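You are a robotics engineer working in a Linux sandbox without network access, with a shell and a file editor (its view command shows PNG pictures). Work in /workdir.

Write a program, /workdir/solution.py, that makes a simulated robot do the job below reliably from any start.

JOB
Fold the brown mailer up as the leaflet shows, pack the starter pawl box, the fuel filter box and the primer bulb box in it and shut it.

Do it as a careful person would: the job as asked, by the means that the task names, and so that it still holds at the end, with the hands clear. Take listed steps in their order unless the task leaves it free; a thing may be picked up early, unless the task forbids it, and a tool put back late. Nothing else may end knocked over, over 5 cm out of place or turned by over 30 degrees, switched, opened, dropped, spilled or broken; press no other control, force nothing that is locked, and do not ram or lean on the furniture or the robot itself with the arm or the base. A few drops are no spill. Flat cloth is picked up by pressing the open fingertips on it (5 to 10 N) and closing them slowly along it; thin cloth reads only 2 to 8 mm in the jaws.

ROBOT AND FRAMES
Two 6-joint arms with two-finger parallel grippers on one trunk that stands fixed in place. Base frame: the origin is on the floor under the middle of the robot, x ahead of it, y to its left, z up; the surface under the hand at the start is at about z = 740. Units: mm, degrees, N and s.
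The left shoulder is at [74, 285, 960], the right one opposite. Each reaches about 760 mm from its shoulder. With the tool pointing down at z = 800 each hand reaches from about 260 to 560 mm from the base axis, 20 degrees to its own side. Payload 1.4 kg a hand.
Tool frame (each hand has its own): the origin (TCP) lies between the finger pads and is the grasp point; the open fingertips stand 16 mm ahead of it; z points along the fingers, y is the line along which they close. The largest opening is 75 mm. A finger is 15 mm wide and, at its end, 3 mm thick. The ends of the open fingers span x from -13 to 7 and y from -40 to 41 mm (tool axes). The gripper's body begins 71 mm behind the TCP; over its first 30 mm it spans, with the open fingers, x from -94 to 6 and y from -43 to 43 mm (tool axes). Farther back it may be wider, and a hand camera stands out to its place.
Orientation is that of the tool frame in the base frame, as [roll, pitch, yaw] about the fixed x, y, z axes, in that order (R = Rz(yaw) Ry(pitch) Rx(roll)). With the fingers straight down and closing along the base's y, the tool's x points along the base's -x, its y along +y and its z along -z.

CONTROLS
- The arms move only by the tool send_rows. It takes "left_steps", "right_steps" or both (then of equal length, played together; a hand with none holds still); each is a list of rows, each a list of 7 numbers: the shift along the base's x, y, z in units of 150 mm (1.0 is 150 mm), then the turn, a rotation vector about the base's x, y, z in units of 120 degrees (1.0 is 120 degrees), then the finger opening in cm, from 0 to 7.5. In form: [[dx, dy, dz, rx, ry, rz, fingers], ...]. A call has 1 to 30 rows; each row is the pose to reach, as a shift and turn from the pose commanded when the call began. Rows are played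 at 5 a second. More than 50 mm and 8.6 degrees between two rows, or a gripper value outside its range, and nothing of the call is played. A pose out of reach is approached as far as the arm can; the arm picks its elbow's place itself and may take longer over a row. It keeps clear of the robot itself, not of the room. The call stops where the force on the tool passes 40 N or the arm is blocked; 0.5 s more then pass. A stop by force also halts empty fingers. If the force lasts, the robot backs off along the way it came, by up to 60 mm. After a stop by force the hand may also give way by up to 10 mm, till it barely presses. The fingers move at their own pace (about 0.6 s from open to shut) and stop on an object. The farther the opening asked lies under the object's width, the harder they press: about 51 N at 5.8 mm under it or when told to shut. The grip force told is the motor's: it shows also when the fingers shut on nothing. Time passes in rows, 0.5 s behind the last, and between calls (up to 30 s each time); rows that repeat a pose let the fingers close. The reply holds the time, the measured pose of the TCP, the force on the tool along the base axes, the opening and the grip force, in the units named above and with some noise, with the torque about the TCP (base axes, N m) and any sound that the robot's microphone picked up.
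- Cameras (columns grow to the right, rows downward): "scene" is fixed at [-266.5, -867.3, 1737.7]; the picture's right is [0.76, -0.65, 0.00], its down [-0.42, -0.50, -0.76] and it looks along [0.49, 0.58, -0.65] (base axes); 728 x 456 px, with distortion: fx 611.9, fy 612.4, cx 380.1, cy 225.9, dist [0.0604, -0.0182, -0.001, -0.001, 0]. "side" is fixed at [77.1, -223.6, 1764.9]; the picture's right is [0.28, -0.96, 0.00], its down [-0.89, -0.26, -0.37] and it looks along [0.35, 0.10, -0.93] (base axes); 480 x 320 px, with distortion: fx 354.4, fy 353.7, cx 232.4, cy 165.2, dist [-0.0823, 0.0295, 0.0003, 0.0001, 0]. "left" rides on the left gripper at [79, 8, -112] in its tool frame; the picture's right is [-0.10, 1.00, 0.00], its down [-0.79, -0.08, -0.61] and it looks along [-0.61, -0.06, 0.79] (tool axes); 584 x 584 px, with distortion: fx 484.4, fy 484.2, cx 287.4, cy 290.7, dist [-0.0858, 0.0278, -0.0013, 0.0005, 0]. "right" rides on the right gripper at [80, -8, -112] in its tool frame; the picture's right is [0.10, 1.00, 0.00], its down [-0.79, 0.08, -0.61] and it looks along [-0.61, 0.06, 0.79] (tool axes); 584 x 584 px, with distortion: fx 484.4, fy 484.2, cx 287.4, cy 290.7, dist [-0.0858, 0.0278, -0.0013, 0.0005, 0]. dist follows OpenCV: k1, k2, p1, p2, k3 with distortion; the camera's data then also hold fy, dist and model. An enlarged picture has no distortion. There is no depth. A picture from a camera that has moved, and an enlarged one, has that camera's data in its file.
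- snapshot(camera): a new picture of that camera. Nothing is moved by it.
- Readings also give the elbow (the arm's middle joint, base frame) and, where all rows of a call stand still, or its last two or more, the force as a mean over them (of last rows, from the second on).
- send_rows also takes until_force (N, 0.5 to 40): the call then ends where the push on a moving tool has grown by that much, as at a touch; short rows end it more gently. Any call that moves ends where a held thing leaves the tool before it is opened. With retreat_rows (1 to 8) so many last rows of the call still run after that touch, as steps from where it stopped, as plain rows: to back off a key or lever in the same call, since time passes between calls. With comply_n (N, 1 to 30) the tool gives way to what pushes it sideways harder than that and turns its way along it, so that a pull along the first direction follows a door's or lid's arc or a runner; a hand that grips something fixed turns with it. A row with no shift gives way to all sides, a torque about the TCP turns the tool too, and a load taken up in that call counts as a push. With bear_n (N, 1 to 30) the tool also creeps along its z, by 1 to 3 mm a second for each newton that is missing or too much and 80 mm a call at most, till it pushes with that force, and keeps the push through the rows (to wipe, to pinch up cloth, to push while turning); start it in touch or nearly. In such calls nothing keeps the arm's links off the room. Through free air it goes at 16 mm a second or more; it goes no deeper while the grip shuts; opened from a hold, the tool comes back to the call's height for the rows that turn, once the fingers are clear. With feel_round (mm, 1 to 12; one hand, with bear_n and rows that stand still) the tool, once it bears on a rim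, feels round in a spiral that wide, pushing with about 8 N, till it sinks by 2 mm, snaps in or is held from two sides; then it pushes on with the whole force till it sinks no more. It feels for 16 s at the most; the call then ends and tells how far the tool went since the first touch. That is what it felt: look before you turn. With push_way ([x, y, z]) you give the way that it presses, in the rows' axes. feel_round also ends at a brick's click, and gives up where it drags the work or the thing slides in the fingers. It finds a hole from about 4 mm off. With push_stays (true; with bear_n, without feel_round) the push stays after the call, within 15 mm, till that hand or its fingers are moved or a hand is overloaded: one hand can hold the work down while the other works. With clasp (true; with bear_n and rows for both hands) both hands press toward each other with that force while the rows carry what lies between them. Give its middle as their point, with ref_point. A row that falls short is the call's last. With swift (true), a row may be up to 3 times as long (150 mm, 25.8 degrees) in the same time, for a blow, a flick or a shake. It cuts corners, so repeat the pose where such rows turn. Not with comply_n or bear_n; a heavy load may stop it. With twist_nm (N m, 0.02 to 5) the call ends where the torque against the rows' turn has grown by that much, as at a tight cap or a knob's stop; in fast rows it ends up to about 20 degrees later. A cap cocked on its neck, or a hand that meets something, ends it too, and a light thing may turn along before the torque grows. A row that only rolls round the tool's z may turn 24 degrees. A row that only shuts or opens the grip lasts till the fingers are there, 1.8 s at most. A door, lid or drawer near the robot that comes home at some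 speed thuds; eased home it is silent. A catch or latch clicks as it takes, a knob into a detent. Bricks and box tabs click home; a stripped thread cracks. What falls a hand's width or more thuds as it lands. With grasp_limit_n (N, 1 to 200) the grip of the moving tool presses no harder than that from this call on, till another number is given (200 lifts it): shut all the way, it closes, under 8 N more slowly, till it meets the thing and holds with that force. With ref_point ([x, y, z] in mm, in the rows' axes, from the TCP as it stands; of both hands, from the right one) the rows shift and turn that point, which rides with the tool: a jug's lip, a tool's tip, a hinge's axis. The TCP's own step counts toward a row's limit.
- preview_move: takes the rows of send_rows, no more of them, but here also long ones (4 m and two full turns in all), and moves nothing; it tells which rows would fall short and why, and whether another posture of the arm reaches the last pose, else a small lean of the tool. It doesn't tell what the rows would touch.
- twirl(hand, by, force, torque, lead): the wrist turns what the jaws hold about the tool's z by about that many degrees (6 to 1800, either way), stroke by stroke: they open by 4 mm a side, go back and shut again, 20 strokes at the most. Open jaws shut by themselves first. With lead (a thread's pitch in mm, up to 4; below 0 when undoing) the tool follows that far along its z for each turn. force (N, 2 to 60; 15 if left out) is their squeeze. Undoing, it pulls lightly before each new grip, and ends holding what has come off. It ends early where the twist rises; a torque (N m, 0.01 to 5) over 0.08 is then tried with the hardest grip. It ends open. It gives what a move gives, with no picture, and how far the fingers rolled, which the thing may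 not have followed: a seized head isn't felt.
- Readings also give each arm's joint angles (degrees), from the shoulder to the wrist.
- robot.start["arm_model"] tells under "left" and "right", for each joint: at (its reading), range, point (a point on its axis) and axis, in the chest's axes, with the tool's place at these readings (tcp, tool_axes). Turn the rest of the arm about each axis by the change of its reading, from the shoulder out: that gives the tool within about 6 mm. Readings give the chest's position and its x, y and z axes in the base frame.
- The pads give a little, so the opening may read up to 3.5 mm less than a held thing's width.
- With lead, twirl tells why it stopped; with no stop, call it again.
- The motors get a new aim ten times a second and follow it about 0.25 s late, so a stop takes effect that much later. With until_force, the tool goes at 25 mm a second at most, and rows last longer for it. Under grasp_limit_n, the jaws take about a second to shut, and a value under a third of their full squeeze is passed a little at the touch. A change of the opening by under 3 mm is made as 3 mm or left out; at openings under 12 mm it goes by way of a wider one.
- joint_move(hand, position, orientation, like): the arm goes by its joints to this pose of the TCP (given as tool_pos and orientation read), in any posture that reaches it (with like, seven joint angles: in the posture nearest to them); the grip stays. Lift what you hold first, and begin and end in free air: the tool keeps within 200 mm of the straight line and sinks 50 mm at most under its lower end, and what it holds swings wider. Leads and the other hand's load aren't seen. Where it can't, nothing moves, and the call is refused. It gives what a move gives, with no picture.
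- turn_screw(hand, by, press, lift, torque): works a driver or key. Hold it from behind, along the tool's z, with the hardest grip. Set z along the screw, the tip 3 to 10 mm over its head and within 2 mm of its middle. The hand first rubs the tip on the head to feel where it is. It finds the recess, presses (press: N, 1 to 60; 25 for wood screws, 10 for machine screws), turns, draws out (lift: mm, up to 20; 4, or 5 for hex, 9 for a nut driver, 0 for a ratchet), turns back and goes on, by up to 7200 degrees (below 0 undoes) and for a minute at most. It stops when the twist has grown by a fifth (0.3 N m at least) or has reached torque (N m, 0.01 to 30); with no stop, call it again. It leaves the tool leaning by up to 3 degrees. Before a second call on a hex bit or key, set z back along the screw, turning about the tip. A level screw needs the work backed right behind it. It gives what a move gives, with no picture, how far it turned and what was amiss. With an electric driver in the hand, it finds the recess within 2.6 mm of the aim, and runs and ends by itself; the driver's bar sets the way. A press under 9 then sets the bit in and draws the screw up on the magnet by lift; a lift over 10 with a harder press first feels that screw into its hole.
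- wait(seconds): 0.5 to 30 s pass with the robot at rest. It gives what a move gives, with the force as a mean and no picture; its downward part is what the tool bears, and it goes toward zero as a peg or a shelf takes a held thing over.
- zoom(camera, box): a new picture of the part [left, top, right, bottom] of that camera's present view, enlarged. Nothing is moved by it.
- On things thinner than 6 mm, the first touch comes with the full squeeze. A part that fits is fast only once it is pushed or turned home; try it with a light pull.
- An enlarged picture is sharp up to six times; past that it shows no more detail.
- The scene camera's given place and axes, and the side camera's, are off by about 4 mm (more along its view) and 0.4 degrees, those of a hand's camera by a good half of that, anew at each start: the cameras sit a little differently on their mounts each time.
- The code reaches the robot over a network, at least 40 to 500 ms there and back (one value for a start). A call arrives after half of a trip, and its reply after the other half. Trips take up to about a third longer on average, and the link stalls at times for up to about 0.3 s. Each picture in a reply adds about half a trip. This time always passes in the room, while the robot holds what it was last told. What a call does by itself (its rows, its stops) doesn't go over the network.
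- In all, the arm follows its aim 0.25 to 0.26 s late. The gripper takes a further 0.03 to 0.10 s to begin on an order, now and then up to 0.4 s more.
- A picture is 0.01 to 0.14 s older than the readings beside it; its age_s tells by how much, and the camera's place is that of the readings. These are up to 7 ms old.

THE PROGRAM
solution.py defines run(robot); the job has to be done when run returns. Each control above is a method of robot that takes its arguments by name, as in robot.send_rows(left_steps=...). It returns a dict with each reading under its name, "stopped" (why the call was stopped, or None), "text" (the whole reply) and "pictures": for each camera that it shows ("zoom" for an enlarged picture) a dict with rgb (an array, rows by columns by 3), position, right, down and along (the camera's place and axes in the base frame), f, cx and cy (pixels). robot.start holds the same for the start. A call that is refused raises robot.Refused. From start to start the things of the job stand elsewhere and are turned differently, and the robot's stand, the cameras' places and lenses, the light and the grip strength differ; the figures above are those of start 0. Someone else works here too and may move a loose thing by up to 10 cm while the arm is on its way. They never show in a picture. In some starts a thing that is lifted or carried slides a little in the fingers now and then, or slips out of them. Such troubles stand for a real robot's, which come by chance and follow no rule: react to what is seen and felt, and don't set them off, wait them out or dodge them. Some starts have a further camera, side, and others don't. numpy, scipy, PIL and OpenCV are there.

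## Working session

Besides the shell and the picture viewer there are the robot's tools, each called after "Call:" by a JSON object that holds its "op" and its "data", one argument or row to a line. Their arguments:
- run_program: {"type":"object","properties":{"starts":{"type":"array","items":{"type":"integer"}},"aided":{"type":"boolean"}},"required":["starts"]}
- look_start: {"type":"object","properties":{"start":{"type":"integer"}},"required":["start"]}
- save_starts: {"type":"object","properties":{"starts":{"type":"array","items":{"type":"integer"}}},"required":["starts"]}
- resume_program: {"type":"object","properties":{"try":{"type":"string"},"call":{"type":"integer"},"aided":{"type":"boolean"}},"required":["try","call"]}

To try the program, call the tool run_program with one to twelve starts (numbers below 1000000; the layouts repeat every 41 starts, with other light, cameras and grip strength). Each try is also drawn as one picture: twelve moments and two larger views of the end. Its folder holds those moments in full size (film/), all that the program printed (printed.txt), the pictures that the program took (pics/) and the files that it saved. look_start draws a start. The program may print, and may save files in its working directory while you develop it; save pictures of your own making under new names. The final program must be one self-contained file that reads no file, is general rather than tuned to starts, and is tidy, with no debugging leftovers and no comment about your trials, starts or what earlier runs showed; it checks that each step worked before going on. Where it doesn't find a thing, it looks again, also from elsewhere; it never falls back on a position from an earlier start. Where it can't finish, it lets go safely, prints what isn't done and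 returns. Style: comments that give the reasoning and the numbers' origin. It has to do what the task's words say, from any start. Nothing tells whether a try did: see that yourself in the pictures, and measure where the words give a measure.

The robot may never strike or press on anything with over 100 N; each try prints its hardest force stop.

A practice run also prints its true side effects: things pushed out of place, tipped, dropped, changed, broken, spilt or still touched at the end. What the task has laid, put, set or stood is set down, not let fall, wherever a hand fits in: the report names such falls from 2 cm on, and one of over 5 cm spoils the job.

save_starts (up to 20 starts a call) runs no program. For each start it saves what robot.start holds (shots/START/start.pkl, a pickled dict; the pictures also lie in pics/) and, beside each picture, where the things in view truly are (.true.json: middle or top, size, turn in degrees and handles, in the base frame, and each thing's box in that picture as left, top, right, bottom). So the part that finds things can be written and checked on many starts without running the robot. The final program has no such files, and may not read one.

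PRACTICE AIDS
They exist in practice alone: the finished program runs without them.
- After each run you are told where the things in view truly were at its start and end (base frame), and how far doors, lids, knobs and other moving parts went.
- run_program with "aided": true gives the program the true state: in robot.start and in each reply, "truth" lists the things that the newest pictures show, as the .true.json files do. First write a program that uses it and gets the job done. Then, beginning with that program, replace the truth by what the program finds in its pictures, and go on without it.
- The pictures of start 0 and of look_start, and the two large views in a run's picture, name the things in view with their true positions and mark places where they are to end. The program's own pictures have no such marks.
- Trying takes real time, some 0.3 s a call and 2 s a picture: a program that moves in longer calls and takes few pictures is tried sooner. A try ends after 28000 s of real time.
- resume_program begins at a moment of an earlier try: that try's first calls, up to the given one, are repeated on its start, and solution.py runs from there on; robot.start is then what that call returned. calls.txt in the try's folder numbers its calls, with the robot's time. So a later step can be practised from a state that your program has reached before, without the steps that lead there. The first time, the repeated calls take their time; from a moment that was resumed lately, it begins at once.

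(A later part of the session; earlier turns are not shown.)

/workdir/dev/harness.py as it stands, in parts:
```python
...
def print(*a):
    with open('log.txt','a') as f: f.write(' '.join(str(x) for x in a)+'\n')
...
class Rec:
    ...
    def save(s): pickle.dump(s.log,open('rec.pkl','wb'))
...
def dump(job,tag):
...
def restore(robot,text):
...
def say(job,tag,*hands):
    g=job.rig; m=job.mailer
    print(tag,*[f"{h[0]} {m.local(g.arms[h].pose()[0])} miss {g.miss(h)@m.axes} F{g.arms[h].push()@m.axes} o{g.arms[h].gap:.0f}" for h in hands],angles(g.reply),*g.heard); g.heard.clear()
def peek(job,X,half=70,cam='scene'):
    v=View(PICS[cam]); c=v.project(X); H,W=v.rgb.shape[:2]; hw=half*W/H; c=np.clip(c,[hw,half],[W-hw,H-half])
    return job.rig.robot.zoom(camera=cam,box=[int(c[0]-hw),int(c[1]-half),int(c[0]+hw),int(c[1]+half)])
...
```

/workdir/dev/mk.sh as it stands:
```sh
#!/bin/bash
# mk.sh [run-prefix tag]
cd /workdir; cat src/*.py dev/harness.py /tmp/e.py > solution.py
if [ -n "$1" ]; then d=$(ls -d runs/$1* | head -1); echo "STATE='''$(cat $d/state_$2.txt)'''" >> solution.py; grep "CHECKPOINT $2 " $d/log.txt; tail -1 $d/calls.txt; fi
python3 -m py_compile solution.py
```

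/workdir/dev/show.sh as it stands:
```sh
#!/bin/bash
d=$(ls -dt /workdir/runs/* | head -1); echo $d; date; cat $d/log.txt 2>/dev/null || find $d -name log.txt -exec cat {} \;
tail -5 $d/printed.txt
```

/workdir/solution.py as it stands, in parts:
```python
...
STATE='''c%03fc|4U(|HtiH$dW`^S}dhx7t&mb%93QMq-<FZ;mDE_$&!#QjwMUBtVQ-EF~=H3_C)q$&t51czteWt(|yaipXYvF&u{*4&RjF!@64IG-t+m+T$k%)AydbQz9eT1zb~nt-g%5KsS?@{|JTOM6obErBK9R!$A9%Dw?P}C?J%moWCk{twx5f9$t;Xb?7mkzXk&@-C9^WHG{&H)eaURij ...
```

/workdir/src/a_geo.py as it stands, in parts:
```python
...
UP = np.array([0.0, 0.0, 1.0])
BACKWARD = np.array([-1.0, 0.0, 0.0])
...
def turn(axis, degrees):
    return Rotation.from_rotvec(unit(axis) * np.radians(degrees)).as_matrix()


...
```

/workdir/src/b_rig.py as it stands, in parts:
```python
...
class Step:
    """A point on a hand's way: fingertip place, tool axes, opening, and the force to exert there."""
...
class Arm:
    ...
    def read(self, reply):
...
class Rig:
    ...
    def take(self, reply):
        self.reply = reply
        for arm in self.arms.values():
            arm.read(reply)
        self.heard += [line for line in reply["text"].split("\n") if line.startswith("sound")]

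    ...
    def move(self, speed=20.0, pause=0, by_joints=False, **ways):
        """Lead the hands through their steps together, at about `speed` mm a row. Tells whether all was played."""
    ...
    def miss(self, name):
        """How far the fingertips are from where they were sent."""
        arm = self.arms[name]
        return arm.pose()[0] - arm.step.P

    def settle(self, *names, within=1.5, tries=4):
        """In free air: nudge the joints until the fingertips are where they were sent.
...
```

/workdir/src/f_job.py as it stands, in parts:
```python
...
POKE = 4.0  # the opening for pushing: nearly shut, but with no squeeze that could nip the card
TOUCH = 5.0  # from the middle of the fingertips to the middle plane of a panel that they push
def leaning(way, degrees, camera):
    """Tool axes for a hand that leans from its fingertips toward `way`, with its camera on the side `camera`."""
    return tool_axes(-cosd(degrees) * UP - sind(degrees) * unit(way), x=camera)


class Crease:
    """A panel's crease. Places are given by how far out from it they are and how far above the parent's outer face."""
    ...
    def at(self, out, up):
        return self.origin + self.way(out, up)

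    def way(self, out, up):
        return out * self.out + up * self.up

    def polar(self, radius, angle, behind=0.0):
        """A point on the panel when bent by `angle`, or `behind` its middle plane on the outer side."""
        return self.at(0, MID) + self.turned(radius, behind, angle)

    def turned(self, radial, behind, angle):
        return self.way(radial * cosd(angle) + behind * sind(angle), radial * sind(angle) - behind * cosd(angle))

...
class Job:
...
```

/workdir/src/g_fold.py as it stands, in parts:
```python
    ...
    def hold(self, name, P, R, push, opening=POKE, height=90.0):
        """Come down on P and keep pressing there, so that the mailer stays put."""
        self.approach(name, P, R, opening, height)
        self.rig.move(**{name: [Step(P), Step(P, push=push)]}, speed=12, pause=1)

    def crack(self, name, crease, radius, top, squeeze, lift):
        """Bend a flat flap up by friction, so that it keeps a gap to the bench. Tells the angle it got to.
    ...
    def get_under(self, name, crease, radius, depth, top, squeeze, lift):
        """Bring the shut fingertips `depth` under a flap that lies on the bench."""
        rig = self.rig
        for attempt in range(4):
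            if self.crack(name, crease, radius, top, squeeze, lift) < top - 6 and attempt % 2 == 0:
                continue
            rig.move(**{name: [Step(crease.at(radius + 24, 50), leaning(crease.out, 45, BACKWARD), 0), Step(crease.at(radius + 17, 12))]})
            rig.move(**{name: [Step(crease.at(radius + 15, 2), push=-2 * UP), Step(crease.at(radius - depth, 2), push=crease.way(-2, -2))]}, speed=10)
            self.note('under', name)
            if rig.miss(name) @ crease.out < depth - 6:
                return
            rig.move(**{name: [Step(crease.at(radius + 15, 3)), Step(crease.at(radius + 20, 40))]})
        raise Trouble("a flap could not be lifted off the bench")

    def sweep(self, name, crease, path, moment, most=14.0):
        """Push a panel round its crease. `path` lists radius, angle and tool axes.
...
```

Call:
{"op": "resume_program", "data": {
  "try": "016_start2",
  "call": 38,
  "aided": true
}}

```text
start 2: the program crashed; ended at 162 s after 43 calls; force stops 1, the hardest at 40 N; side effects: none; picture: runs/039_start2/film.png
truly, at the start (base frame, mm): brown mailer middle [376.0, -56.0, 741.0], turned 164.0 degrees; starter pawl box middle [261.0, 216.0, 751.0], turned 105.0 degrees; brown mailer inside top [375.0, -60.0, 743.0], turned 164.0 degrees; fuel filter box middle [390.0, 234.0, 752.0], turned -103.0 degrees; primer bulb box middle [212.0, -384.0, 750.0], turned -133.0 degrees; brown mailer right front ear middle [285.0, 60.0, 741.0], turned to -0.0 degrees (shut 90.0, open 0.0); brown mailer back wall middle [352.0, -141.0, 741.0], turned to -0.0 degrees (shut 90.0, open 0.0); brown mailer lid middle [328.0, -224.0, 741.0], turned to -0.0 degrees (shut 90.0, open 0.0); brown mailer right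 back ear middle [237.0, -106.0, 741.0], turned to 0.0 degrees (shut 90.0, open 0.0); brown mailer right lid wing middle [222.0, -194.0, 741.0], turned to 0.0 degrees (shut 90.0, open 0.0); brown mailer front wall middle [400.0, 28.0, 741.0], turned to 0.0 degrees (shut 90.0, open 0.0); brown mailer right outer wall middle [251.0, -20.0, 741.0], turned to -0.0 degrees (shut 90.0, open 0.0); brown mailer tuck flap middle [305.0, -303.0, 741.0], turned to -0.0 degrees (shut 90.0, open 0.0); brown mailer right wall top middle [217.0, -11.0, 741.0], turned to 0.0 degrees (shut 90.0, open 0.0); brown mailer right inner wall middle [185.0, -1.0, 741.0], turned to 0.0 degrees (shut 90.0, open 0.0); brown mailer left lid wing middle [434.0, -255.0, 741.0], turned to 0.0 degrees (shut 90.0, open 0.0)
truly, at the end (base frame, mm): brown mailer middle [361.0, -87.0, 742.0], turned 163.0 degrees; starter pawl box middle [261.0, 216.0, 751.0], turned 105.0 degrees; brown mailer inside top [360.0, -91.0, 743.0], turned 163.0 degrees; fuel filter box middle [390.0, 234.0, 752.0], turned -103.0 degrees; primer bulb box middle [212.0, -384.0, 750.0], turned -133.0 degrees; brown mailer front wall middle [379.0, -27.0, 772.0], turned to 79.9 degrees (shut 90.0, open 0.0); brown mailer back wall middle [336.0, -171.0, 742.0], turned to -0.0 degrees (shut 90.0, open 0.0); brown mailer left front ear middle [494.0, -60.0, 771.0], turned to -3.5 degrees (shut 90.0, open 0.0); brown mailer left outer wall middle [486.0, -124.0, 742.0], turned to 0.0 degrees (shut 90.0, open 0.0); brown mailer left back ear middle [451.0, -204.0, 742.0], turned to 0.1 degrees (shut 90.0, open 0.0); brown mailer left wall top middle [519.0, -134.0, 742.0], turned to -0.0 degrees (shut 90.0, open 0.0); brown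 mailer right front ear middle [264.0, 8.0, 771.0], turned to -3.5 degrees (shut 90.0, open 0.0); brown mailer lid middle [311.0, -254.0, 742.0], turned to 0.1 degrees (shut 90.0, open 0.0); brown mailer right outer wall middle [236.0, -50.0, 742.0], turned to 0.1 degrees (shut 90.0, open 0.0); brown mailer right back ear middle [221.0, -136.0, 742.0], turned to 0.0 degrees (shut 90.0, open 0.0); brown mailer left inner wall middle [552.0, -144.0, 742.0], turned to -0.0 degrees (shut 90.0, open 0.0)
truly, parts that move: brown mailer right front ear turns from 90 (shut) to 0 (open) degrees: -0 at the start, -14.1 to -0 on the way, -3.5 at the end; brown mailer back wall turns from 90 (shut) to 0 (open) degrees: -0 at the start, -0 to -0 on the way, -0 at the end; brown mailer lid turns from 90 (shut) to 0 (open) degrees: -0 at the start, -0 to 0.1 on the way, 0.1 at the end; brown mailer right back ear turns from 90 (shut) to 0 (open) degrees: 0 at the start, 0 to 0 on the way, 0 at the end; brown mailer right lid wing turns from 90 (shut) to 0 (open) degrees: 0 at the start, 0 to 0 on the way, 0 at the end; brown mailer front wall turns from 90 (shut) to 0 (open) degrees: 0 at the start, 0 to 142 on the way, 79.9 at the end; brown mailer right outer wall turns from 90 (shut) to 0 (open) degrees: -0 at the start, -0 to 0.1 on the way, 0.1 at the end; brown mailer tuck flap turns from 90 (shut) to 0 (open) degrees: -0 at the start, -0 to -0 on the way, -0 at the end
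Traceback (most recent call last):
  File "solution.py", line 921, in run
    g.move(**{B:[Step(c.at(-72,5)),Step(c.at(-80,40)),Step(c.at(-130,90))]}); say(j,'off',F,B)
    ~~~~~~^^^^^^^^^^^^^^^^^^^^^^^^^^^^^^^^^^^^^^^^^^^^^^^^^^^^^^^^^^^^^^^^^^
  File "solution.py", line 295, in move
    return self.play({name: r + r[-1:] * pause for name, r in rows.items()}, **options)
           ~~~~~~~~~^^^^^^^^^^^^^^^^^^^^^^^^^^^^^^^^^^^^^^^^^^^^^^^^^^^^^^^^^^^^^^^^^^^
  File "solution.py", line 347, in play
    self.lost_track(HANDS if self.reply["stopped"] else fine)
    ~~~~~~~~~~~~~~~^^^^^^^^^^^^^^^^^^^^^^^^^^^^^^^^^^^^^^^^^^
  File "solution.py", line 907, in _lost
    def _lost(self,names): raise Trouble('STOP '+str(self.reply['stopped'])+str([l for l in self.reply['text'].split('\n') if 'reach' in l]))
                           ^^^^^^^^^^^^^^^^^^^^^^^^^^^^^^^^^^^^^^^^^^^^^^^^^^^^^^^^^^^^^^^^^^^^^^^^^^^^^^^^^^^^^^^^^^^^^^^^^^^^^^^^^^^^^^^^^^
<run_path>.Trouble: STOP stopped in row 7 (left hand): the force on the tool passed its limit at 40 N (the readings are from after the stop); the commanded pose is now the measured one[]
```

```bash
cd /workdir; dev/show.sh | cut -c1-200
```

```text
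/workdir/runs/039_start2
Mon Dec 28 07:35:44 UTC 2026
edge l [-35.4 -85.8   2.7] miss [2.2 0.1 0.4] F[ 0.3 14.1 -4.1] o71 M[376, -56, 741] 164.0 t0 
crack 5 3 r64.4 l [-35.5 -86.6   6.1] miss [ 2.1 -0.8 -2.3] F[ 0.3 14.2  2.3] o71 M[376, -56, 741] 164.0 t0 F=2.6
crack 10 8 r64.1 l [-34.9 -85.6  12. ] miss [ 2.7 -0.4 -1.8] F[ 0.2 14.6  2.9] o71 M[376, -56, 741] 164.0 t0 F=8.6
crack 15 13 r64.0 l [-34.9 -84.7  16.6] miss [ 2.7 -0.7 -2.6] F[ 0.1 15.2  2.4] o71 M[376, -56, 741] 164.0 t0 F=13.0
crack 20 13 r63.7 l [-34.9 -84.3  16.9] miss [ 2.7 -1.8 -7.5] F[ 0.5 15.1  2.4] o71 M[376, -56, 741] 164.0 t0 F=13.4
crack 25 18 r63.1 l [-34.7 -82.1  22.7] miss [ 2.9 -1.7 -6.9] F[ 0.3 15.3  0.5] o71 M[376, -56, 741] 164.0 t0 F=18.4
crack 30 19 r63.3 l [-34.6 -82.2  22.7] miss [  3.   -4.2 -11.8] F[ 0.6 15.1  1.5] o71 M[376, -56, 741] 164.0 t0 F=18.7
crack 35 23 r63.3 l [-34.4 -80.9  26.5] miss [  3.2  -5.8 -12.7] F[ 0.6 15.1  0.3] o71 M[376, -56, 741] 164.0 t0 F=22.7
crack 40 30 r62.8 l [-34.3 -76.7  34.1] miss [ 3.3 -4.9 -9.5] F[ 0.4 14.8 -1.6] o71 M[376, -56, 741] 164.0 t0 F=30.5
under l [ -30.1 -114.4    2.3] miss [-2.1 -8.9  0.3] F[-0.   4.8 -3.2] o0 M[376, -56, 741] 164.0 t0 F=9.7
edge l [-34.  -84.4   3. ] miss [3.6 1.6 0.6] F[ 0.2 14.  -3.8] o71 M[376, -56, 741] 164.0 t0 F=9.0
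crack 5 15 r59.7 l [-34.4 -80.2  18.9] miss [ 3.2  5.5 10.6] F[-0.4 14.3 -1.1] o71 M[376, -56, 741] 164.0 t0 F=23.4
crack 10 33 r46.0 l [-34.7 -61.8  31.2] miss [ 2.9 23.3 17.4] F[-0.4 12.5 -1.6] o71 M[376, -56, 741] 164.0 t0 F=49.7
under l [ -29.4 -102.2    2.8] miss [-1.4  3.3  0.8] F[ 0.1  0.3 -0.3] o0 M[376, -56, 741] 164.0 t0 F=38.4
sweep 48 20 M220 lag -18.0 at 44 l [-24.9 -91.   27.9] miss [ 3.1 12.3 14.7] F[-0.1  0.1  0.8] o0 M[376, -56, 741] 164.0 t0 F=45.2
sweep 48 35 M127 lag -10.8 at 49 l [-25.3 -89.7  31.8] miss [2.7 9.  6.8] F[0.3 0.1 0.1] o0 M[376, -56, 741] 164.0 t0 F=48.5
sweep 48 50 M73 lag -0.2 at 50 l [-23.4 -88.6  32.3] miss [ 4.6  2.6 -2.7] F[ 0.1  1.2 -0.5] o0 M[376, -56, 741] 164.0 t0 F=50.0
sweep 48 68 M72 lag 6.5 at 59 l [-24.3 -82.9  36.1] miss [ 3.7 -3.7 -8. ] F[-0.1  2.1  0.9] o0 M[376, -56, 741] 164.0 t0 F=58.2
sweep 48 86 M112 lag 5.5 at 79 l [-25.4 -69.8  42.4] miss [ 2.6 -5.  -6.6] F[-0.9  3.5  1.2] o0 M[376, -56, 741] 164.0 t0 F=76.0
sweep 48 104 M163 lag 4.0 at 98 l [-25.9 -55.5  43. ] miss [ 2.1 -5.7 -6.3] F[-1.1  5.4 -0.2] o0 M[376, -56, 741] 164.0 t0 F=92.8
sweep 48 122 M220 lag -1.4 at 124 l [-28.8 -38.6  36.9] miss [-0.8 -3.3 -7.9] F[-0.1  4.4 -1. ] o0 M[376, -56, 741] 164.0 t0 F=116.4
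sweep 48 138 M202 lag -2.3 at 141 l [-29.  -28.5  30.4] miss [-1.  -4.3 -7. ] F[ 0.4  3.9 -1.3] o0 M[376, -56, 741] 164.0 t0 F=134.9 RFe=-0.6 LFe=-0.6
sweep 48 150 M181 lag 4.6 at 143 l [-28.5 -27.1  29.6] miss [-0.5 -9.7 -0.2] F[-1.2  6.4 -3.1] o0 M[376, -56, 741] 164.0 t0 F=136.8 RFe=-3.7 LFe=-3.7
held l [-28.5 -24.9  29.5] miss [ 0.1  2.2 -0.1] F[ -0.    3.7 -15.5] o0 M[376, -56, 741] 164.0 t0 F=142.0 RFe=-14.1 LFe=-14.1
    ~~~~~~~~~~~~~~~^^^^^^^^^^^^^^^^^^^^^^^^^^^^^^^^^^^^^^^^^^
  File "solution.py", line 907, in _lost
    def _lost(self,names): raise Trouble('STOP '+str(self.reply['stopped'])+str([l for l in self.reply['text'].split('\n') if 'reach' in l]))
                           ^^^^^^^^^^^^^^^^^^^^^^^^^^^^^^^^^^^^^^^^^^^^^^^^^^^^^^^^^^^^^^^^^^^^^^^^^^^^^^^^^^^^^^^^^^^^^^^^^^^^^^^^^^^^^^^^^^
<run_path>.Trouble: STOP stopped in row 7 (left hand): the force on the tool passed its limit at 40 N (the readings are from after the stop); the commanded pose is now the measured one[]
```

View /workdir/runs/039_start2/film.png

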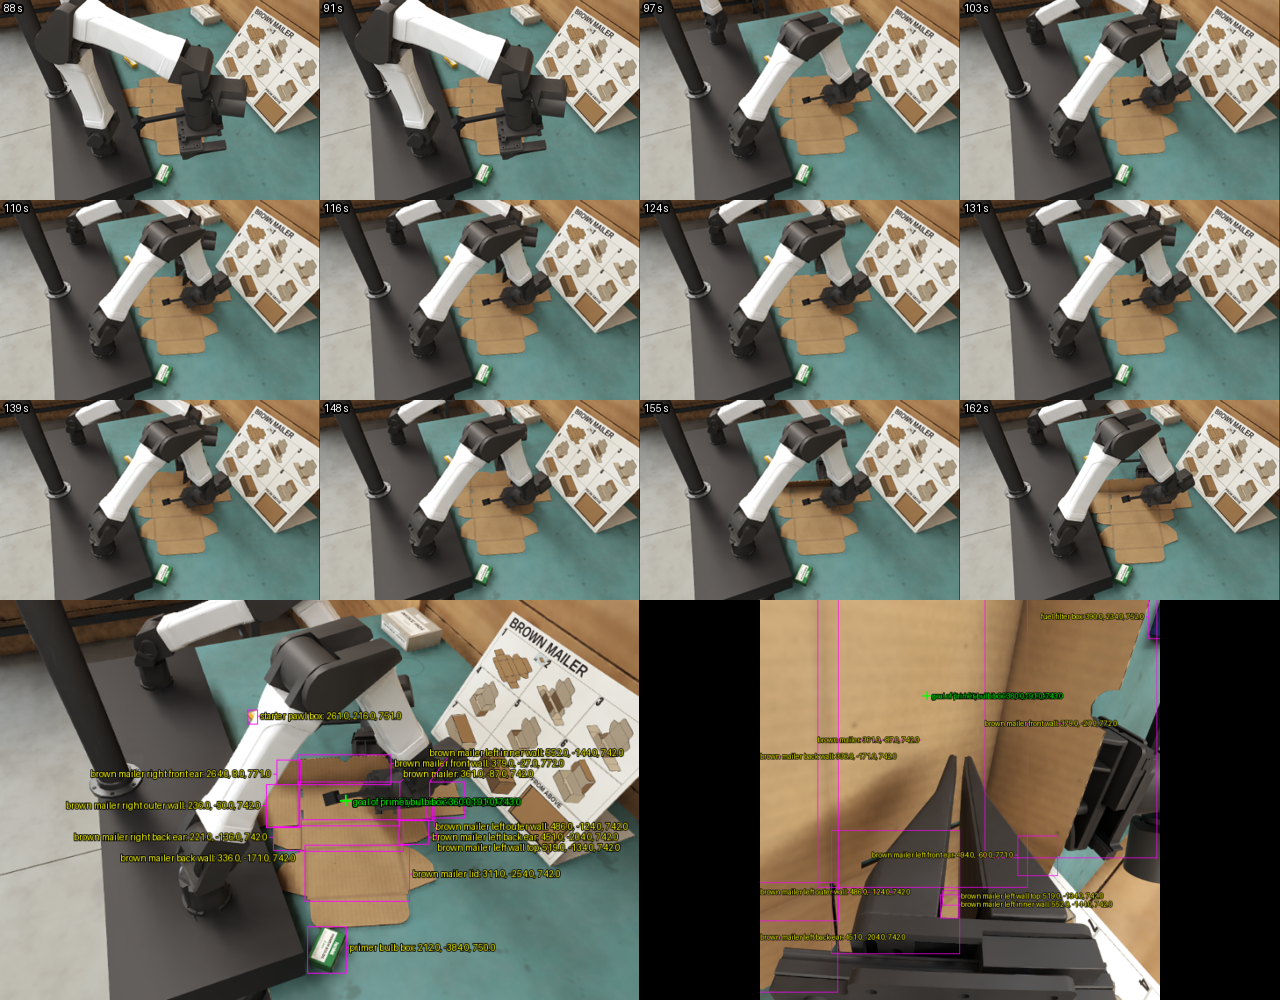

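```bash
cd /workdir; ls runs/039_start2 runs/039_start2/film; tail -8 runs/039_start2/calls.txt; cat runs/039_start2/printed.txt | head -5
```

```text
runs/039_start2:
calls.txt
film
film.png
log.txt
pics
printed.txt
solution.py

runs/039_start2/film:
00_88s.png
01_91s.png
02_97s.png
03_103s.png
04_110s.png
05_116s.png
06_124s.png
07_131s.png
08_139s.png
09_148s.png
10_155s.png
11_162s.png
74 151.5 s send_rows
75 152.9 s send_rows
76 154.2 s send_rows
77 155.5 s send_rows
78 156.8 s send_rows
79 157.9 s send_rows
80 159.7 s send_rows
81 162.0 s send_rows
Traceback (most recent call last):
```

```bash
cd /workdir; python3 - <<'E'
s=open('src/g_fold.py').read()
a=s.index("            rig.move(**{name: [Step(crease.at(radius + 24, 50)"); b=s.index("            rig.move(**{name: [Step(crease.at(radius + 15, 3))")
s=s[:a]+'''            rig.move(**{name: [Step(crease.at(radius + 24, 50), leaning(crease.out, 52, BACKWARD), 0), Step(crease.at(radius + 17, 12))]})
            rig.move(**{name: [Step(crease.at(radius + 15, 2), push=-2 * UP), Step(crease.at(radius - depth, 2), push=crease.way(-3, -2))]}, speed=10)
            self.note('under', name)
            if rig.miss(name) @ crease.out < depth - 1:
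                return
'''+s[b:]
open('src/g_fold.py','w').write(s)
E
cat > /tmp/e.py <<'E'
PICS={}
def run(robot):
    robot=Rec(robot); j=restore(robot,STATE); g=j.rig; m=j.mailer
    PICS['scene']=robot.snapshot(camera='scene')['pictures']['scene']
    robot.snapshot(camera='side')
    F,B='left','right'
    c=Crease(m,'front',aside=-28); L=lambda t: leaning(c.out,t,BACKWARD)
    j.hold(B,c.at(-72,5),turn(c.out,10)@leaning(-c.out,45,BACKWARD),c.way(5.5,-20))
    j.get_under(F,c,63,15,26,14.5,6)
    g.move(**{F:Step(c.polar(48,18,TOUCH),push=c.turned(-4,-4,18))},speed=10); say(j,'wedge',F)
    j.sweep(F,c,[(48,a,L(np.interp(a,[60,130],[52,70]))) for a in (35,50,68,86,104,122,138,150)],220)
    g.move(**{F:Step(c.polar(48,150,TOUCH),push=c.turned(0,-15,148))},speed=12,pause=4); say(j,'pressed',F)
    g.move(**{F:[Step(c.polar(48,a,TOUCH),push=c.turned(0,-f,a)) for a,f in ((145,5),(120,3),(95,1),(70,0))]+[Step(c.at(45,90))]},speed=16); say(j,'released',F)
    g.move(**{B:[Step(c.at(-72,5)),Step(c.at(-76,55)),Step(c.at(-150,100))]}); say(j,'off',F,B)
    g.move(**{F:Step(c.at(-36,95),L(15),POKE)})
    g.move(**{F:Step(c.at(-36,15))}); g.settle(F)
    g.move(**{F:[Step(c.at(-36,5)),Step(c.at(-36,5),push=c.way(-2,-18))]},speed=12,pause=1); say(j,'hold',F)
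    dump(j,'front')
    b=Crease(m,'back',aside=50); K=lambda a: leaning(b.out,a,BACKWARD)
    j.get_under(B,b,229,26,26,6,2)
    robot.snapshot(camera='side')
    dump(j,'under')
    j.sweep(B,b,[(r,a,K(np.interp(a,[90,130],[52,70]))) for r,a in ((203,8),(203,18),(203,30),(200,45),(195,60),(180,75),(140,85),(100,90),(70,95),(48,100),(48,112),(48,124),(48,135),(48,144),(48,150),(48,152))],200,most=20)
    robot.snapshot(camera='side'); peek(j,m.at(0,0,60),90)
    g.move(**{B:[Step(b.polar(48,a,TOUCH),push=b.turned(0,-f,a)) for a,f in ((145,8),(120,3),(95,1),(70,0))]+[Step(b.at(110,60))]},speed=12)
    say(j,'released',F,B)
    robot.snapshot(camera='side'); g.take(robot.wait(seconds=.5)); say(j,'end')
    dump(j,'walls')
E
dev/mk.sh 016 cal
```

```text
CHECKPOINT cal clock 90.5 calls 39
39 91.0 s snapshot
```

Call:
{"op": "resume_program", "data": {
  "try": "016_start2",
  "call": 38,
  "aided": true
}}

```text
start 2: the program crashed; ended at 179 s after 51 calls; force stops 1, the hardest at 40 N; side effects: none; picture: runs/040_start2/film.png
truly, at the start (base frame, mm): brown mailer middle [376.0, -56.0, 741.0], turned 164.0 degrees; starter pawl box middle [261.0, 216.0, 751.0], turned 105.0 degrees; brown mailer inside top [375.0, -60.0, 743.0], turned 164.0 degrees; fuel filter box middle [390.0, 234.0, 752.0], turned -103.0 degrees; primer bulb box middle [212.0, -384.0, 750.0], turned -133.0 degrees; brown mailer right front ear middle [285.0, 60.0, 741.0], turned to -0.0 degrees (shut 90.0, open 0.0); brown mailer back wall middle [352.0, -141.0, 741.0], turned to -0.0 degrees (shut 90.0, open 0.0); brown mailer lid middle [328.0, -224.0, 741.0], turned to -0.0 degrees (shut 90.0, open 0.0); brown mailer right back ear middle [237.0,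 -106.0, 741.0], turned to 0.0 degrees (shut 90.0, open 0.0); brown mailer right lid wing middle [222.0, -194.0, 741.0], turned to 0.0 degrees (shut 90.0, open 0.0); brown mailer front wall middle [400.0, 28.0, 741.0], turned to 0.0 degrees (shut 90.0, open 0.0); brown mailer right outer wall middle [251.0, -20.0, 741.0], turned to -0.0 degrees (shut 90.0, open 0.0); brown mailer tuck flap middle [305.0, -303.0, 741.0], turned to -0.0 degrees (shut 90.0, open 0.0); brown mailer right wall top middle [217.0, -11.0, 741.0], turned to 0.0 degrees (shut 90.0, open 0.0); brown mailer right inner wall middle [185.0, -1.0, 741.0], turned to 0.0 degrees (shut 90.0, open 0.0); brown mailer left lid wing middle [434.0, -255.0, 741.0], turned to 0.0 degrees (shut 90.0, open 0.0)
truly, at the end (base frame, mm): brown mailer middle [373.0, -49.0, 742.0], turned 165.0 degrees; starter pawl box middle [261.0, 216.0, 751.0], turned 105.0 degrees; brown mailer inside top [372.0, -53.0, 743.0], turned 165.0 degrees; fuel filter box middle [390.0, 234.0, 752.0], turned -103.0 degrees; primer bulb box middle [212.0, -384.0, 750.0], turned -133.0 degrees; brown mailer front wall middle [391.0, 19.0, 770.0], turned to 64.9 degrees (shut 90.0, open 0.0); brown mailer tuck flap middle [305.0, -296.0, 756.0], turned to 0.4 degrees (shut 90.0, open 0.0); brown mailer left outer wall middle [498.0, -83.0, 742.0], turned to 0.0 degrees (shut 90.0, open 0.0); brown mailer left front ear middle [507.0, -11.0, 767.0], turned to -7.4 degrees (shut 90.0, open 0.0); brown mailer back wall middle [349.0, -134.0, 742.0], turned to -0.0 degrees (shut 90.0, open 0.0); brown mailer left wall top middle [532.0, -92.0, 742.0], turned to 0.2 degrees (shut 90.0, open 0.0); brown mailer lid middle [327.0, -217.0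, 747.0], turned to 6.0 degrees (shut 90.0, open 0.0); brown mailer left lid wing middle [433.0, -246.0, 747.0], turned to -0.0 degrees (shut 90.0, open 0.0); brown mailer left back ear middle [465.0, -164.0, 742.0], turned to 0.4 degrees (shut 90.0, open 0.0); brown mailer right front ear middle [276.0, 53.0, 767.0], turned to -7.4 degrees (shut 90.0, open 0.0); brown mailer right outer wall middle [247.0, -14.0, 742.0], turned to 0.1 degrees (shut 90.0, open 0.0)
truly, parts that move: brown mailer right front ear turns from 90 (shut) to 0 (open) degrees: -0 at the start, -21.1 to -0 on the way, -7.4 at the end; brown mailer back wall turns from 90 (shut) to 0 (open) degrees: -0 at the start, -0.1 to 12.6 on the way, -0 at the end; brown mailer lid turns from 90 (shut) to 0 (open) degrees: -0 at the start, -0 to 21.6 on the way, 6 at the end; brown mailer right back ear turns from 90 (shut) to 0 (open) degrees: 0 at the start, 0 to 1.3 on the way, 1.3 at the end; brown mailer right lid wing turns from 90 (shut) to 0 (open) degrees: 0 at the start, 0 to 1.3 on the way, 1.3 at the end; brown mailer front wall turns from 90 (shut) to 0 (open) degrees: 0 at the start, 0 to 144.5 on the way, 64.9 at the end; brown mailer right outer wall turns from 90 (shut) to 0 (open) degrees: -0 at the start, -0 to 0.5 on the way, 0.1 at the end; brown mailer tuck flap turns from 90 (shut) to 0 (open) degrees: -0 at the start, -0 to 5.9 on the way, 0.4 at the end
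Traceback (most recent call last):
  File "solution.py", line 928, in run
    j.get_under(B,b,229,26,26,6,2)
    ~~~~~~~~~~~^^^^^^^^^^^^^^^^^^^
  File "solution.py", line 818, in get_under
    rig.move(**{name: [Step(crease.at(radius + 15, 2), push=-2 * UP), Step(crease.at(radius - depth, 2), push=crease.way(-3, -2))]}, speed=10)
    ~~~~~~~~^^^^^^^^^^^^^^^^^^^^^^^^^^^^^^^^^^^^^^^^^^^^^^^^^^^^^^^^^^^^^^^^^^^^^^^^^^^^^^^^^^^^^^^^^^^^^^^^^^^^^^^^^^^^^^^^^^^^^^^^^^^^^^^^^^
  File "solution.py", line 295, in move
    return self.play({name: r + r[-1:] * pause for name, r in rows.items()}, **options)
           ~~~~~~~~~^^^^^^^^^^^^^^^^^^^^^^^^^^^^^^^^^^^^^^^^^^^^^^^^^^^^^^^^^^^^^^^^^^^
  File "solution.py", line 347, in play
    self.lost_track(HANDS if self.reply["stopped"] else fine)
    ~~~~~~~~~~~~~~~^^^^^^^^^^^^^^^^^^^^^^^^^^^^^^^^^^^^^^^^^^
  File "solution.py", line 907, in _lost
    def _lost(self,names): raise Trouble('STOP '+str(self.reply['stopped'])+str([l for l in self.reply['text'].split('\n') if 'reach' in l]))
                           ^^^^^^^^^^^^^^^^^^^^^^^^^^^^^^^^^^^^^^^^^^^^^^^^^^^^^^^^^^^^^^^^^^^^^^^^^^^^^^^^^^^^^^^^^^^^^^^^^^^^^^^^^^^^^^^^^^
<run_path>.Trouble: STOP stopped in row 7 (right hand): the force on the tool passed its limit at 40 N (the readings are from after the stop); the commanded pose is now the measured one[]
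```

```bash
cd /workdir; dev/show.sh | cut -c1-200
```

```text
/workdir/runs/040_start2
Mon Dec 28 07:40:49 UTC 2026
edge l [-33.8 -86.1   2.4] miss [ 3.8 -0.1  0. ] F[ 0.1 14.3 -3.8] o71 M[376, -56, 741] 164.0 t0 
crack 5 2 r64.7 l [-34.2 -86.7   5.4] miss [ 3.4 -1.  -2.9] F[ 0.2 14.4  2.6] o71 M[376, -56, 741] 164.0 t0 F=2.3
crack 10 10 r64.3 l [-33.8 -85.7  13.4] miss [ 3.8 -0.5 -0.4] F[ 0.1 14.9  2.9] o71 M[376, -56, 741] 164.0 t0 F=9.7
crack 15 12 r64.3 l [-33.4 -85.   16.2] miss [ 4.2 -1.  -3. ] F[ 0.3 15.   3.5] o71 M[376, -56, 741] 164.0 t0 F=12.5
crack 20 18 r63.8 l [-33.4 -83.   22.3] miss [ 4.2 -0.5 -2.1] F[ 0.  15.5  1.2] o71 M[376, -56, 741] 164.0 t0 F=18.3
crack 25 20 r63.5 l [-33.2 -82.1  24. ] miss [ 4.3 -1.6 -5.5] F[ 0.3 15.3  1.5] o71 M[376, -56, 741] 164.0 t0 F=19.9
crack 30 23 r63.5 l [-33.4 -80.7  27.7] miss [ 4.2 -2.7 -6.8] F[ 0.4 15.3  0.4] o71 M[376, -56, 741] 164.0 t0 F=23.3
crack 35 30 r63.4 l [-32.8 -77.4  34.4] miss [ 4.8 -2.3 -4.8] F[ 0.2 15.1 -0.7] o71 M[376, -56, 741] 164.0 t0 F=27.8
under l [ -29.4 -113.2    1.9] miss [-1.4 -8.7 -0.1] F[-0.1  6.1 -3.3] o0 M[376, -56, 741] 164.0 t0 F=9.2
wedge l [ -28.8 -109.    15.3] miss [-0.8 -5.3  3.7] F[-0.2  8.1  0.2] o0 M[376, -56, 741] 164.0 t0 F=22.8
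sweep 48 35 M220 lag 0.5 at 35 l [ -29.5 -103.5   27.7] miss [-1.5 -4.8  2.8] F[0.4 5.3 1.1] o0 M[376, -56, 741] 164.0 t0 F=35.0
sweep 48 50 M222 lag -1.5 at 52 l [-29.2 -92.3  38.7] miss [-1.2 -1.2  3.6] F[-0.   5.   1.1] o0 M[376, -56, 741] 164.0 t0 F=50.1
sweep 48 68 M214 lag 0.6 at 67 l [-28.9 -80.6  46.1] miss [-0.9 -1.5  2. ] F[0.2 5.2 0.5] o0 M[376, -56, 741] 164.0 t0 F=64.8
sweep 48 86 M219 lag -1.0 at 87 l [-29.1 -64.   51.2] miss [-1.1  0.9  2.1] F[0.3 4.2 0.3] o0 M[376, -56, 741] 164.0 t0 F=83.5
sweep 48 104 M209 lag -0.6 at 105 l [-27.  -49.7  46.9] miss [ 1.   0.1 -2.4] F[-0.5  4.  -0.1] o0 M[376, -56, 741] 164.0 t0 F=99.4
sweep 48 122 M199 lag -0.3 at 122 l [-29.1 -38.1  40. ] miss [-1.1 -2.8 -4.9] F[ 0.3  3.9 -1.3] o0 M[376, -56, 741] 164.0 t0 F=115.3
sweep 48 138 M196 lag -1.3 at 140 l [-29.2 -27.4  32.8] miss [-1.2 -3.2 -4.6] F[-0.9  4.1 -1. ] o0 M[376, -56, 741] 164.0 t0 F=133.7
sweep 48 150 M184 lag 5.6 at 142 l [-29.2 -25.1  31.9] miss [-1.2 -7.7  2.1] F[-0.7  5.5 -3.4] o0 M[376, -56, 741] 164.0 t0 F=136.6 RFe=-3.2 LFe=-3.2
pressed l [-28.1 -19.8  29.3] miss [-0.1 -2.3 -0.5] F[ -0.1   8.8 -12.7] o0 M[376, -56, 741] 164.0 t0 F=144.5 RFe=-21.1 LFe=-21.1
released l [ -28.3 -101.7   87.9] miss [-0.3 -0.2 -2.1] F[ 0.3 -0.2  0. ] o0 M[376, -56, 741] 164.0 t0 F=80.2 RFe=-7.4 LFe=-7.4
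off l [ -28.6 -101.8   88.1] miss [-0.6 -0.3 -1.9] F[ 0.9 -0.4  0.1] o0 r [-26.2  94.3  97.8] miss [ 1.8  0.8 -2.2] F[-0.1  0.2  0.2] o4 M[372, -56, 742] 165.0 t0 F=79.9 RFe=-7.4 RBe=1.3 LFe=-7.4 Rw=1
hold l [-30.7 -18.1   4.8] miss [-2.7  2.4 -0.2] F[  0.1   1.  -15.9] o4 M[372, -56, 741] 165.0 t0 F=65.1 RO=0.5 RFe=-7.4 LFe=-7.4 LBe=0.5
CHECKPOINT front clock 156.6 calls 39
edge r [-37.9 253.1   3.4] miss [2.5 1.2 1.1] F[-0.1 -5.5 -4.3] o70 M[372, -56, 741] 165.0 t0 F=65.1 RO=0.5 RFe=-7.4 LFe=-7.4 LBe=0.5
crack 5 5 r229.9 r [-38.5 251.9  22.9] miss [1.9 0.7 0.1] F[ 0.1 -5.3  0.8] o70 M[372, -56, 741] 165.0 t0 F=65.1 B=2.7 L=2.9 RO=0.5 RFe=-7.4 LFe=-7.4 LBe=0.5
crack 10 10 r229.6 r [-37.9 249.1  42.4] miss [ 2.6  0.5 -0.3] F[ 0.1 -5.4  1.7] o70 M[372, -56, 741] 165.0 t0 F=65.1 B=5.2 L=5.7 T=1.4 RO=0.5 RFe=-7.4 LFe=-7.4 LBe=0.5
crack 15 15 r229.9 r [-37.7 244.7  63.7] miss [2.7 0.4 1.5] F[-0.  -5.5 -0. ] o70 M[372, -56, 741] 165.0 t0 F=65.1 B=8.0 L=8.9 T=2.9 RO=0.5 RFe=-7.4 LFe=-7.4 LBe=0.5
crack 20 20 r229.0 r [-37.7 238.3  81.3] miss [ 2.8 -0.2  0. ] F[-0.1 -5.4 -0.5] o70 M[372, -56, 741] 165.0 t0 F=65.1 B=9.9 L=12.1 T=4.5 RO=0.5 RFe=-7.4 LFe=-7.4 LBe=0.5
crack 25 25 r228.7 r [-37.4 230.5  99.3] miss [ 3.  -0.3 -0.4] F[-0.1 -5.3 -0.8] o70 M[372, -56, 741] 165.0 t0 F=65.1 B=12.4 L=15.0 T=5.9 RO=0.5 RFe=-7.4 LFe=-7.4 LBe=0.5
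crack 30 30 r226.6 r [-37.  220.  115.9] miss [ 3.4 -1.7 -1.6] F[-0.2 -5.  -0.5] o70 M[372, -56, 741] 165.0 t0 F=65.1 B=12.6 L=21.6 T=5.9 RO=0.5 RFe=-7.4 LFe=-7.4 LBe=0.5
    ~~~~~~~~~~~~~~~^^^^^^^^^^^^^^^^^^^^^^^^^^^^^^^^^^^^^^^^^^
  File "solution.py", line 907, in _lost
    def _lost(self,names): raise Trouble('STOP '+str(self.reply['stopped'])+str([l for l in self.reply['text'].split('\n') if 'reach' in l]))
                           ^^^^^^^^^^^^^^^^^^^^^^^^^^^^^^^^^^^^^^^^^^^^^^^^^^^^^^^^^^^^^^^^^^^^^^^^^^^^^^^^^^^^^^^^^^^^^^^^^^^^^^^^^^^^^^^^^^
<run_path>.Trouble: STOP stopped in row 7 (right hand): the force on the tool passed its limit at 40 N (the readings are from after the stop); the commanded pose is now the measured one[]
```

View /workdir/runs/040_start2/film.png

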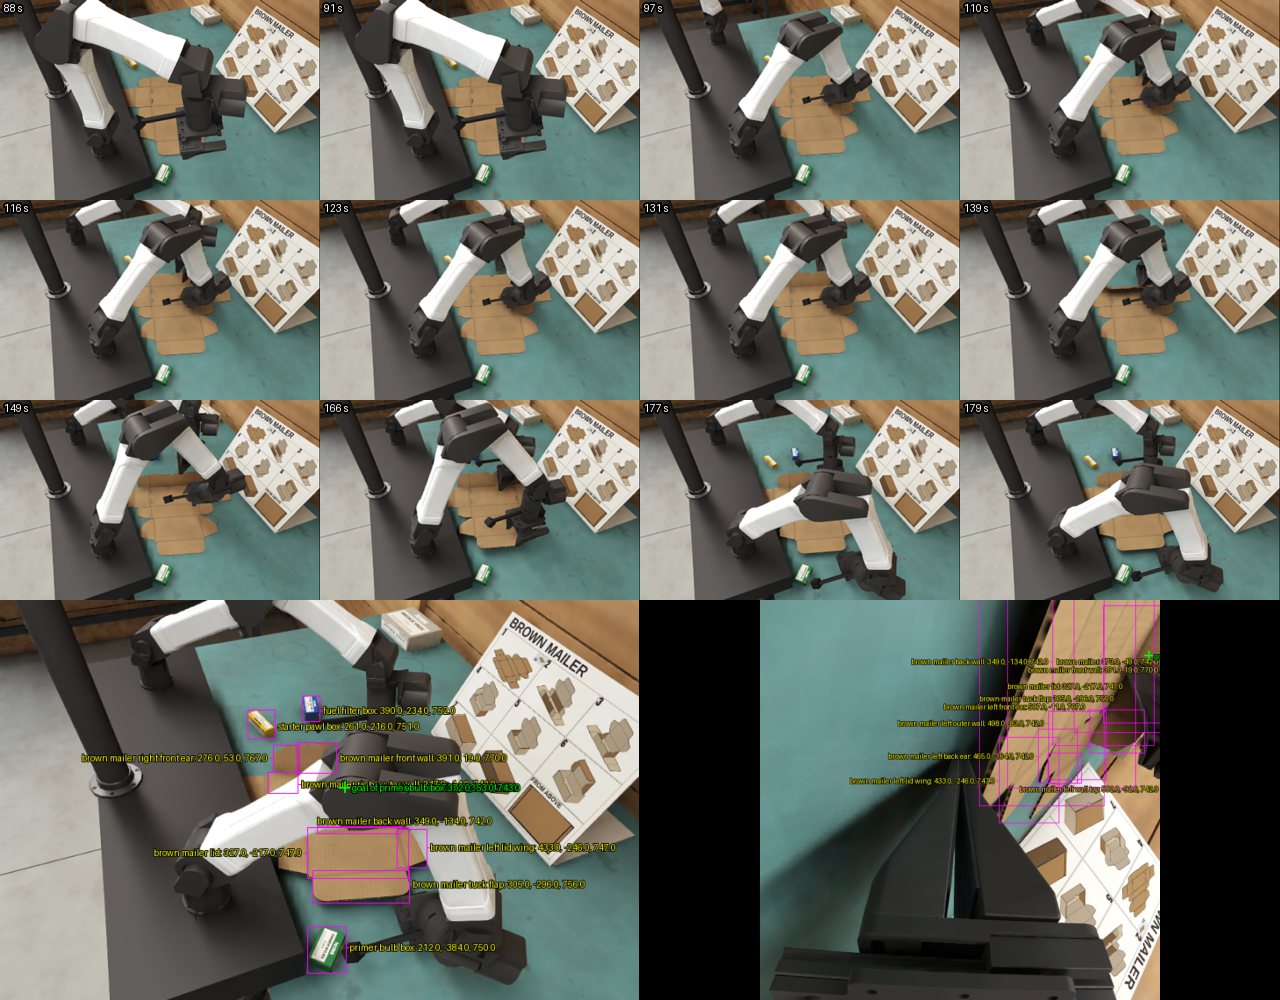

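```bash
cd /workdir; cat >> dev/harness.py <<'E'
PICS={}
def run(robot):
    robot=Rec(robot)
    try:
        if 'STATE' in globals():
            j=restore(robot,STATE); PICS['scene']=robot.snapshot(camera='scene')['pictures']['scene']
        else: j=Job(robot); PICS['scene']=robot.start['pictures']['scene']
        experiment(robot,j,j.rig,j.mailer)
    except Exception:
        import traceback; print(traceback.format_exc()[-600:]); print(robot.log[-1][2]['text'][:1500])
    for n,k,r in robot.log:
        r.pop('pictures',None) if n not in('snapshot','zoom','start') else None
    robot.save()
E
cat > /tmp/e.py <<'E'
def experiment(robot,j,g,m):
    F,B='left','right'
    robot.snapshot(camera='side')
    b=Crease(m,'back',aside=50); K=lambda a: leaning(b.out,a,BACKWARD)
    j.crack(B,b,229,26,6,2)
    g.move(**{B: [Step(b.at(253, 50), K(52), 0), Step(b.at(246, 12))]})
    say(j,'a',B); print(g.arms[B].force)
    for r in (244,236,228,220,212,203):
        g.move(**{B: Step(b.at(r, 2), push=-2 * UP)}, speed=10); say(j,f'r{r}',B); print(g.arms[B].force, g.reply['right_wrist_torque'],np.degrees(g.arms[B].q))
    robot.snapshot(camera='side')
    dump(j,'under')
    j.sweep(B,b,[(r,a,K(np.interp(a,[90,130],[52,70]))) for r,a in ((203,8),(203,18),(203,30),(200,45),(195,60),(180,75),(140,85),(100,90),(70,95),(48,100),(48,112),(48,124),(48,135),(48,144),(48,150),(48,152))],200,most=20)
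    robot.snapshot(camera='side'); peek(j,m.at(0,0,60),90)
    g.move(**{B:[Step(b.polar(48,a,TOUCH),push=b.turned(0,-f,a)) for a,f in ((145,8),(120,3),(95,1),(70,0))]+[Step(b.at(110,60))]},speed=12)
    say(j,'released',F,B)
    robot.snapshot(camera='side'); g.take(robot.wait(seconds=.5)); say(j,'end')
    dump(j,'walls')
E
dev/mk.sh 040 front; sed -n '76,80p' runs/040_start2/calls.txt
```

```text
CHECKPOINT front clock 156.6 calls 39
89 179.0 s send_rows
76 154.5 s send_rows
77 156.6 s send_rows
78 159.0 s send_rows
79 160.3 s send_rows
80 162.8 s send_rows
```

Call:
{"op": "resume_program", "data": {
  "try": "040_start2",
  "call": 77,
  "aided": true
}}

```text
start 2: the program ran to its end; ended at 216 s after 41 calls; force stops 0; side effects: order is still touched; order left front ear is still touched; picture: runs/041_start2/film.png
truly, at the start (base frame, mm): brown mailer middle [376.0, -56.0, 741.0], turned 164.0 degrees; starter pawl box middle [261.0, 216.0, 751.0], turned 105.0 degrees; brown mailer inside top [375.0, -60.0, 743.0], turned 164.0 degrees; fuel filter box middle [390.0, 234.0, 752.0], turned -103.0 degrees; primer bulb box middle [212.0, -384.0, 750.0], turned -133.0 degrees; brown mailer right front ear middle [285.0, 60.0, 741.0], turned to -0.0 degrees (shut 90.0, open 0.0); brown mailer back wall middle [352.0, -141.0, 741.0], turned to -0.0 degrees (shut 90.0, open 0.0); brown mailer lid middle [328.0, -224.0, 741.0], turned to -0.0 degrees (shut 90.0, open 0.0); brown mailer right back ear middle [237.0, -106.0, 741.0], turned to 0.0 degrees (shut 90.0, open 0.0); brown mailer right lid wing middle [222.0, -194.0, 741.0], turned to 0.0 degrees (shut 90.0, open 0.0); brown mailer front wall middle [400.0, 28.0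, 741.0], turned to 0.0 degrees (shut 90.0, open 0.0); brown mailer right outer wall middle [251.0, -20.0, 741.0], turned to -0.0 degrees (shut 90.0, open 0.0); brown mailer tuck flap middle [305.0, -303.0, 741.0], turned to -0.0 degrees (shut 90.0, open 0.0); brown mailer right wall top middle [217.0, -11.0, 741.0], turned to 0.0 degrees (shut 90.0, open 0.0); brown mailer right inner wall middle [185.0, -1.0, 741.0], turned to 0.0 degrees (shut 90.0, open 0.0); brown mailer left lid wing middle [434.0, -255.0, 741.0], turned to 0.0 degrees (shut 90.0, open 0.0)
truly, at the end (base frame, mm): brown mailer middle [373.0, -56.0, 741.0], turned 165.0 degrees; starter pawl box middle [261.0, 216.0, 751.0], turned 105.0 degrees; brown mailer inside top [371.0, -60.0, 743.0], turned 165.0 degrees; fuel filter box middle [390.0, 234.0, 752.0], turned -103.0 degrees; primer bulb box middle [212.0, -384.0, 750.0], turned -133.0 degrees; brown mailer front wall middle [391.0, 12.0, 770.0], turned to 64.9 degrees (shut 90.0, open 0.0); brown mailer back wall middle [355.0, -121.0, 771.0], turned to 70.0 degrees (shut 90.0, open 0.0); brown mailer left outer wall middle [498.0, -90.0, 742.0], turned to 0.0 degrees (shut 90.0, open 0.0); brown mailer lid middle [347.0, -152.0, 851.0], turned to -3.0 degrees (shut 90.0, open 0.0); brown mailer left lid wing middle [453.0, -181.0, 852.0], turned to -0.0 degrees (shut 90.0, open 0.0); brown mailer left back ear middle [471.0, -151.0, 770.0], turned to 0.3 degrees (shut 90.0, open 0.0); brown mailer left wall top middle [532.0, -99.0, 742.0], turned to 0.2 degrees (shut 90.0, open 0.0); brown mailer tuck flap middle [338.0, -184.0, 927.0], turned to -1.4 degrees (shut 90.0, open 0.0); brown mailer right front ear middle [276.0, 45.0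, 767.0], turned to -7.4 degrees (shut 90.0, open 0.0); brown mailer right outer wall middle [247.0, -22.0, 741.0], turned to -0.0 degrees (shut 90.0, open 0.0); brown mailer left inner wall middle [565.0, -108.0, 742.0], turned to 0.2 degrees (shut 90.0, open 0.0)
truly, parts that move: brown mailer right front ear turns from 90 (shut) to 0 (open) degrees: -0 at the start, -21.1 to -0 on the way, -7.4 at the end; brown mailer back wall turns from 90 (shut) to 0 (open) degrees: -0 at the start, -0.1 to 130.8 on the way, 70 at the end; brown mailer lid turns from 90 (shut) to 0 (open) degrees: -0 at the start, -16.6 to 21.4 on the way, -3 at the end; brown mailer right back ear turns from 90 (shut) to 0 (open) degrees: 0 at the start, 0 to 1.3 on the way, 1.3 at the end; brown mailer right lid wing turns from 90 (shut) to 0 (open) degrees: 0 at the start, 0 to 1.3 on the way, 1.1 at the end; brown mailer front wall turns from 90 (shut) to 0 (open) degrees: 0 at the start, 0 to 144.5 on the way, 64.9 at the end; brown mailer right outer wall turns from 90 (shut) to 0 (open) degrees: -0 at the start, -0 to 0.5 on the way, -0 at the end; brown mailer tuck flap turns from 90 (shut) to 0 (open) degrees: -0 at the start, -1.8 to 5.9 on the way, -1.4 at the end
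```

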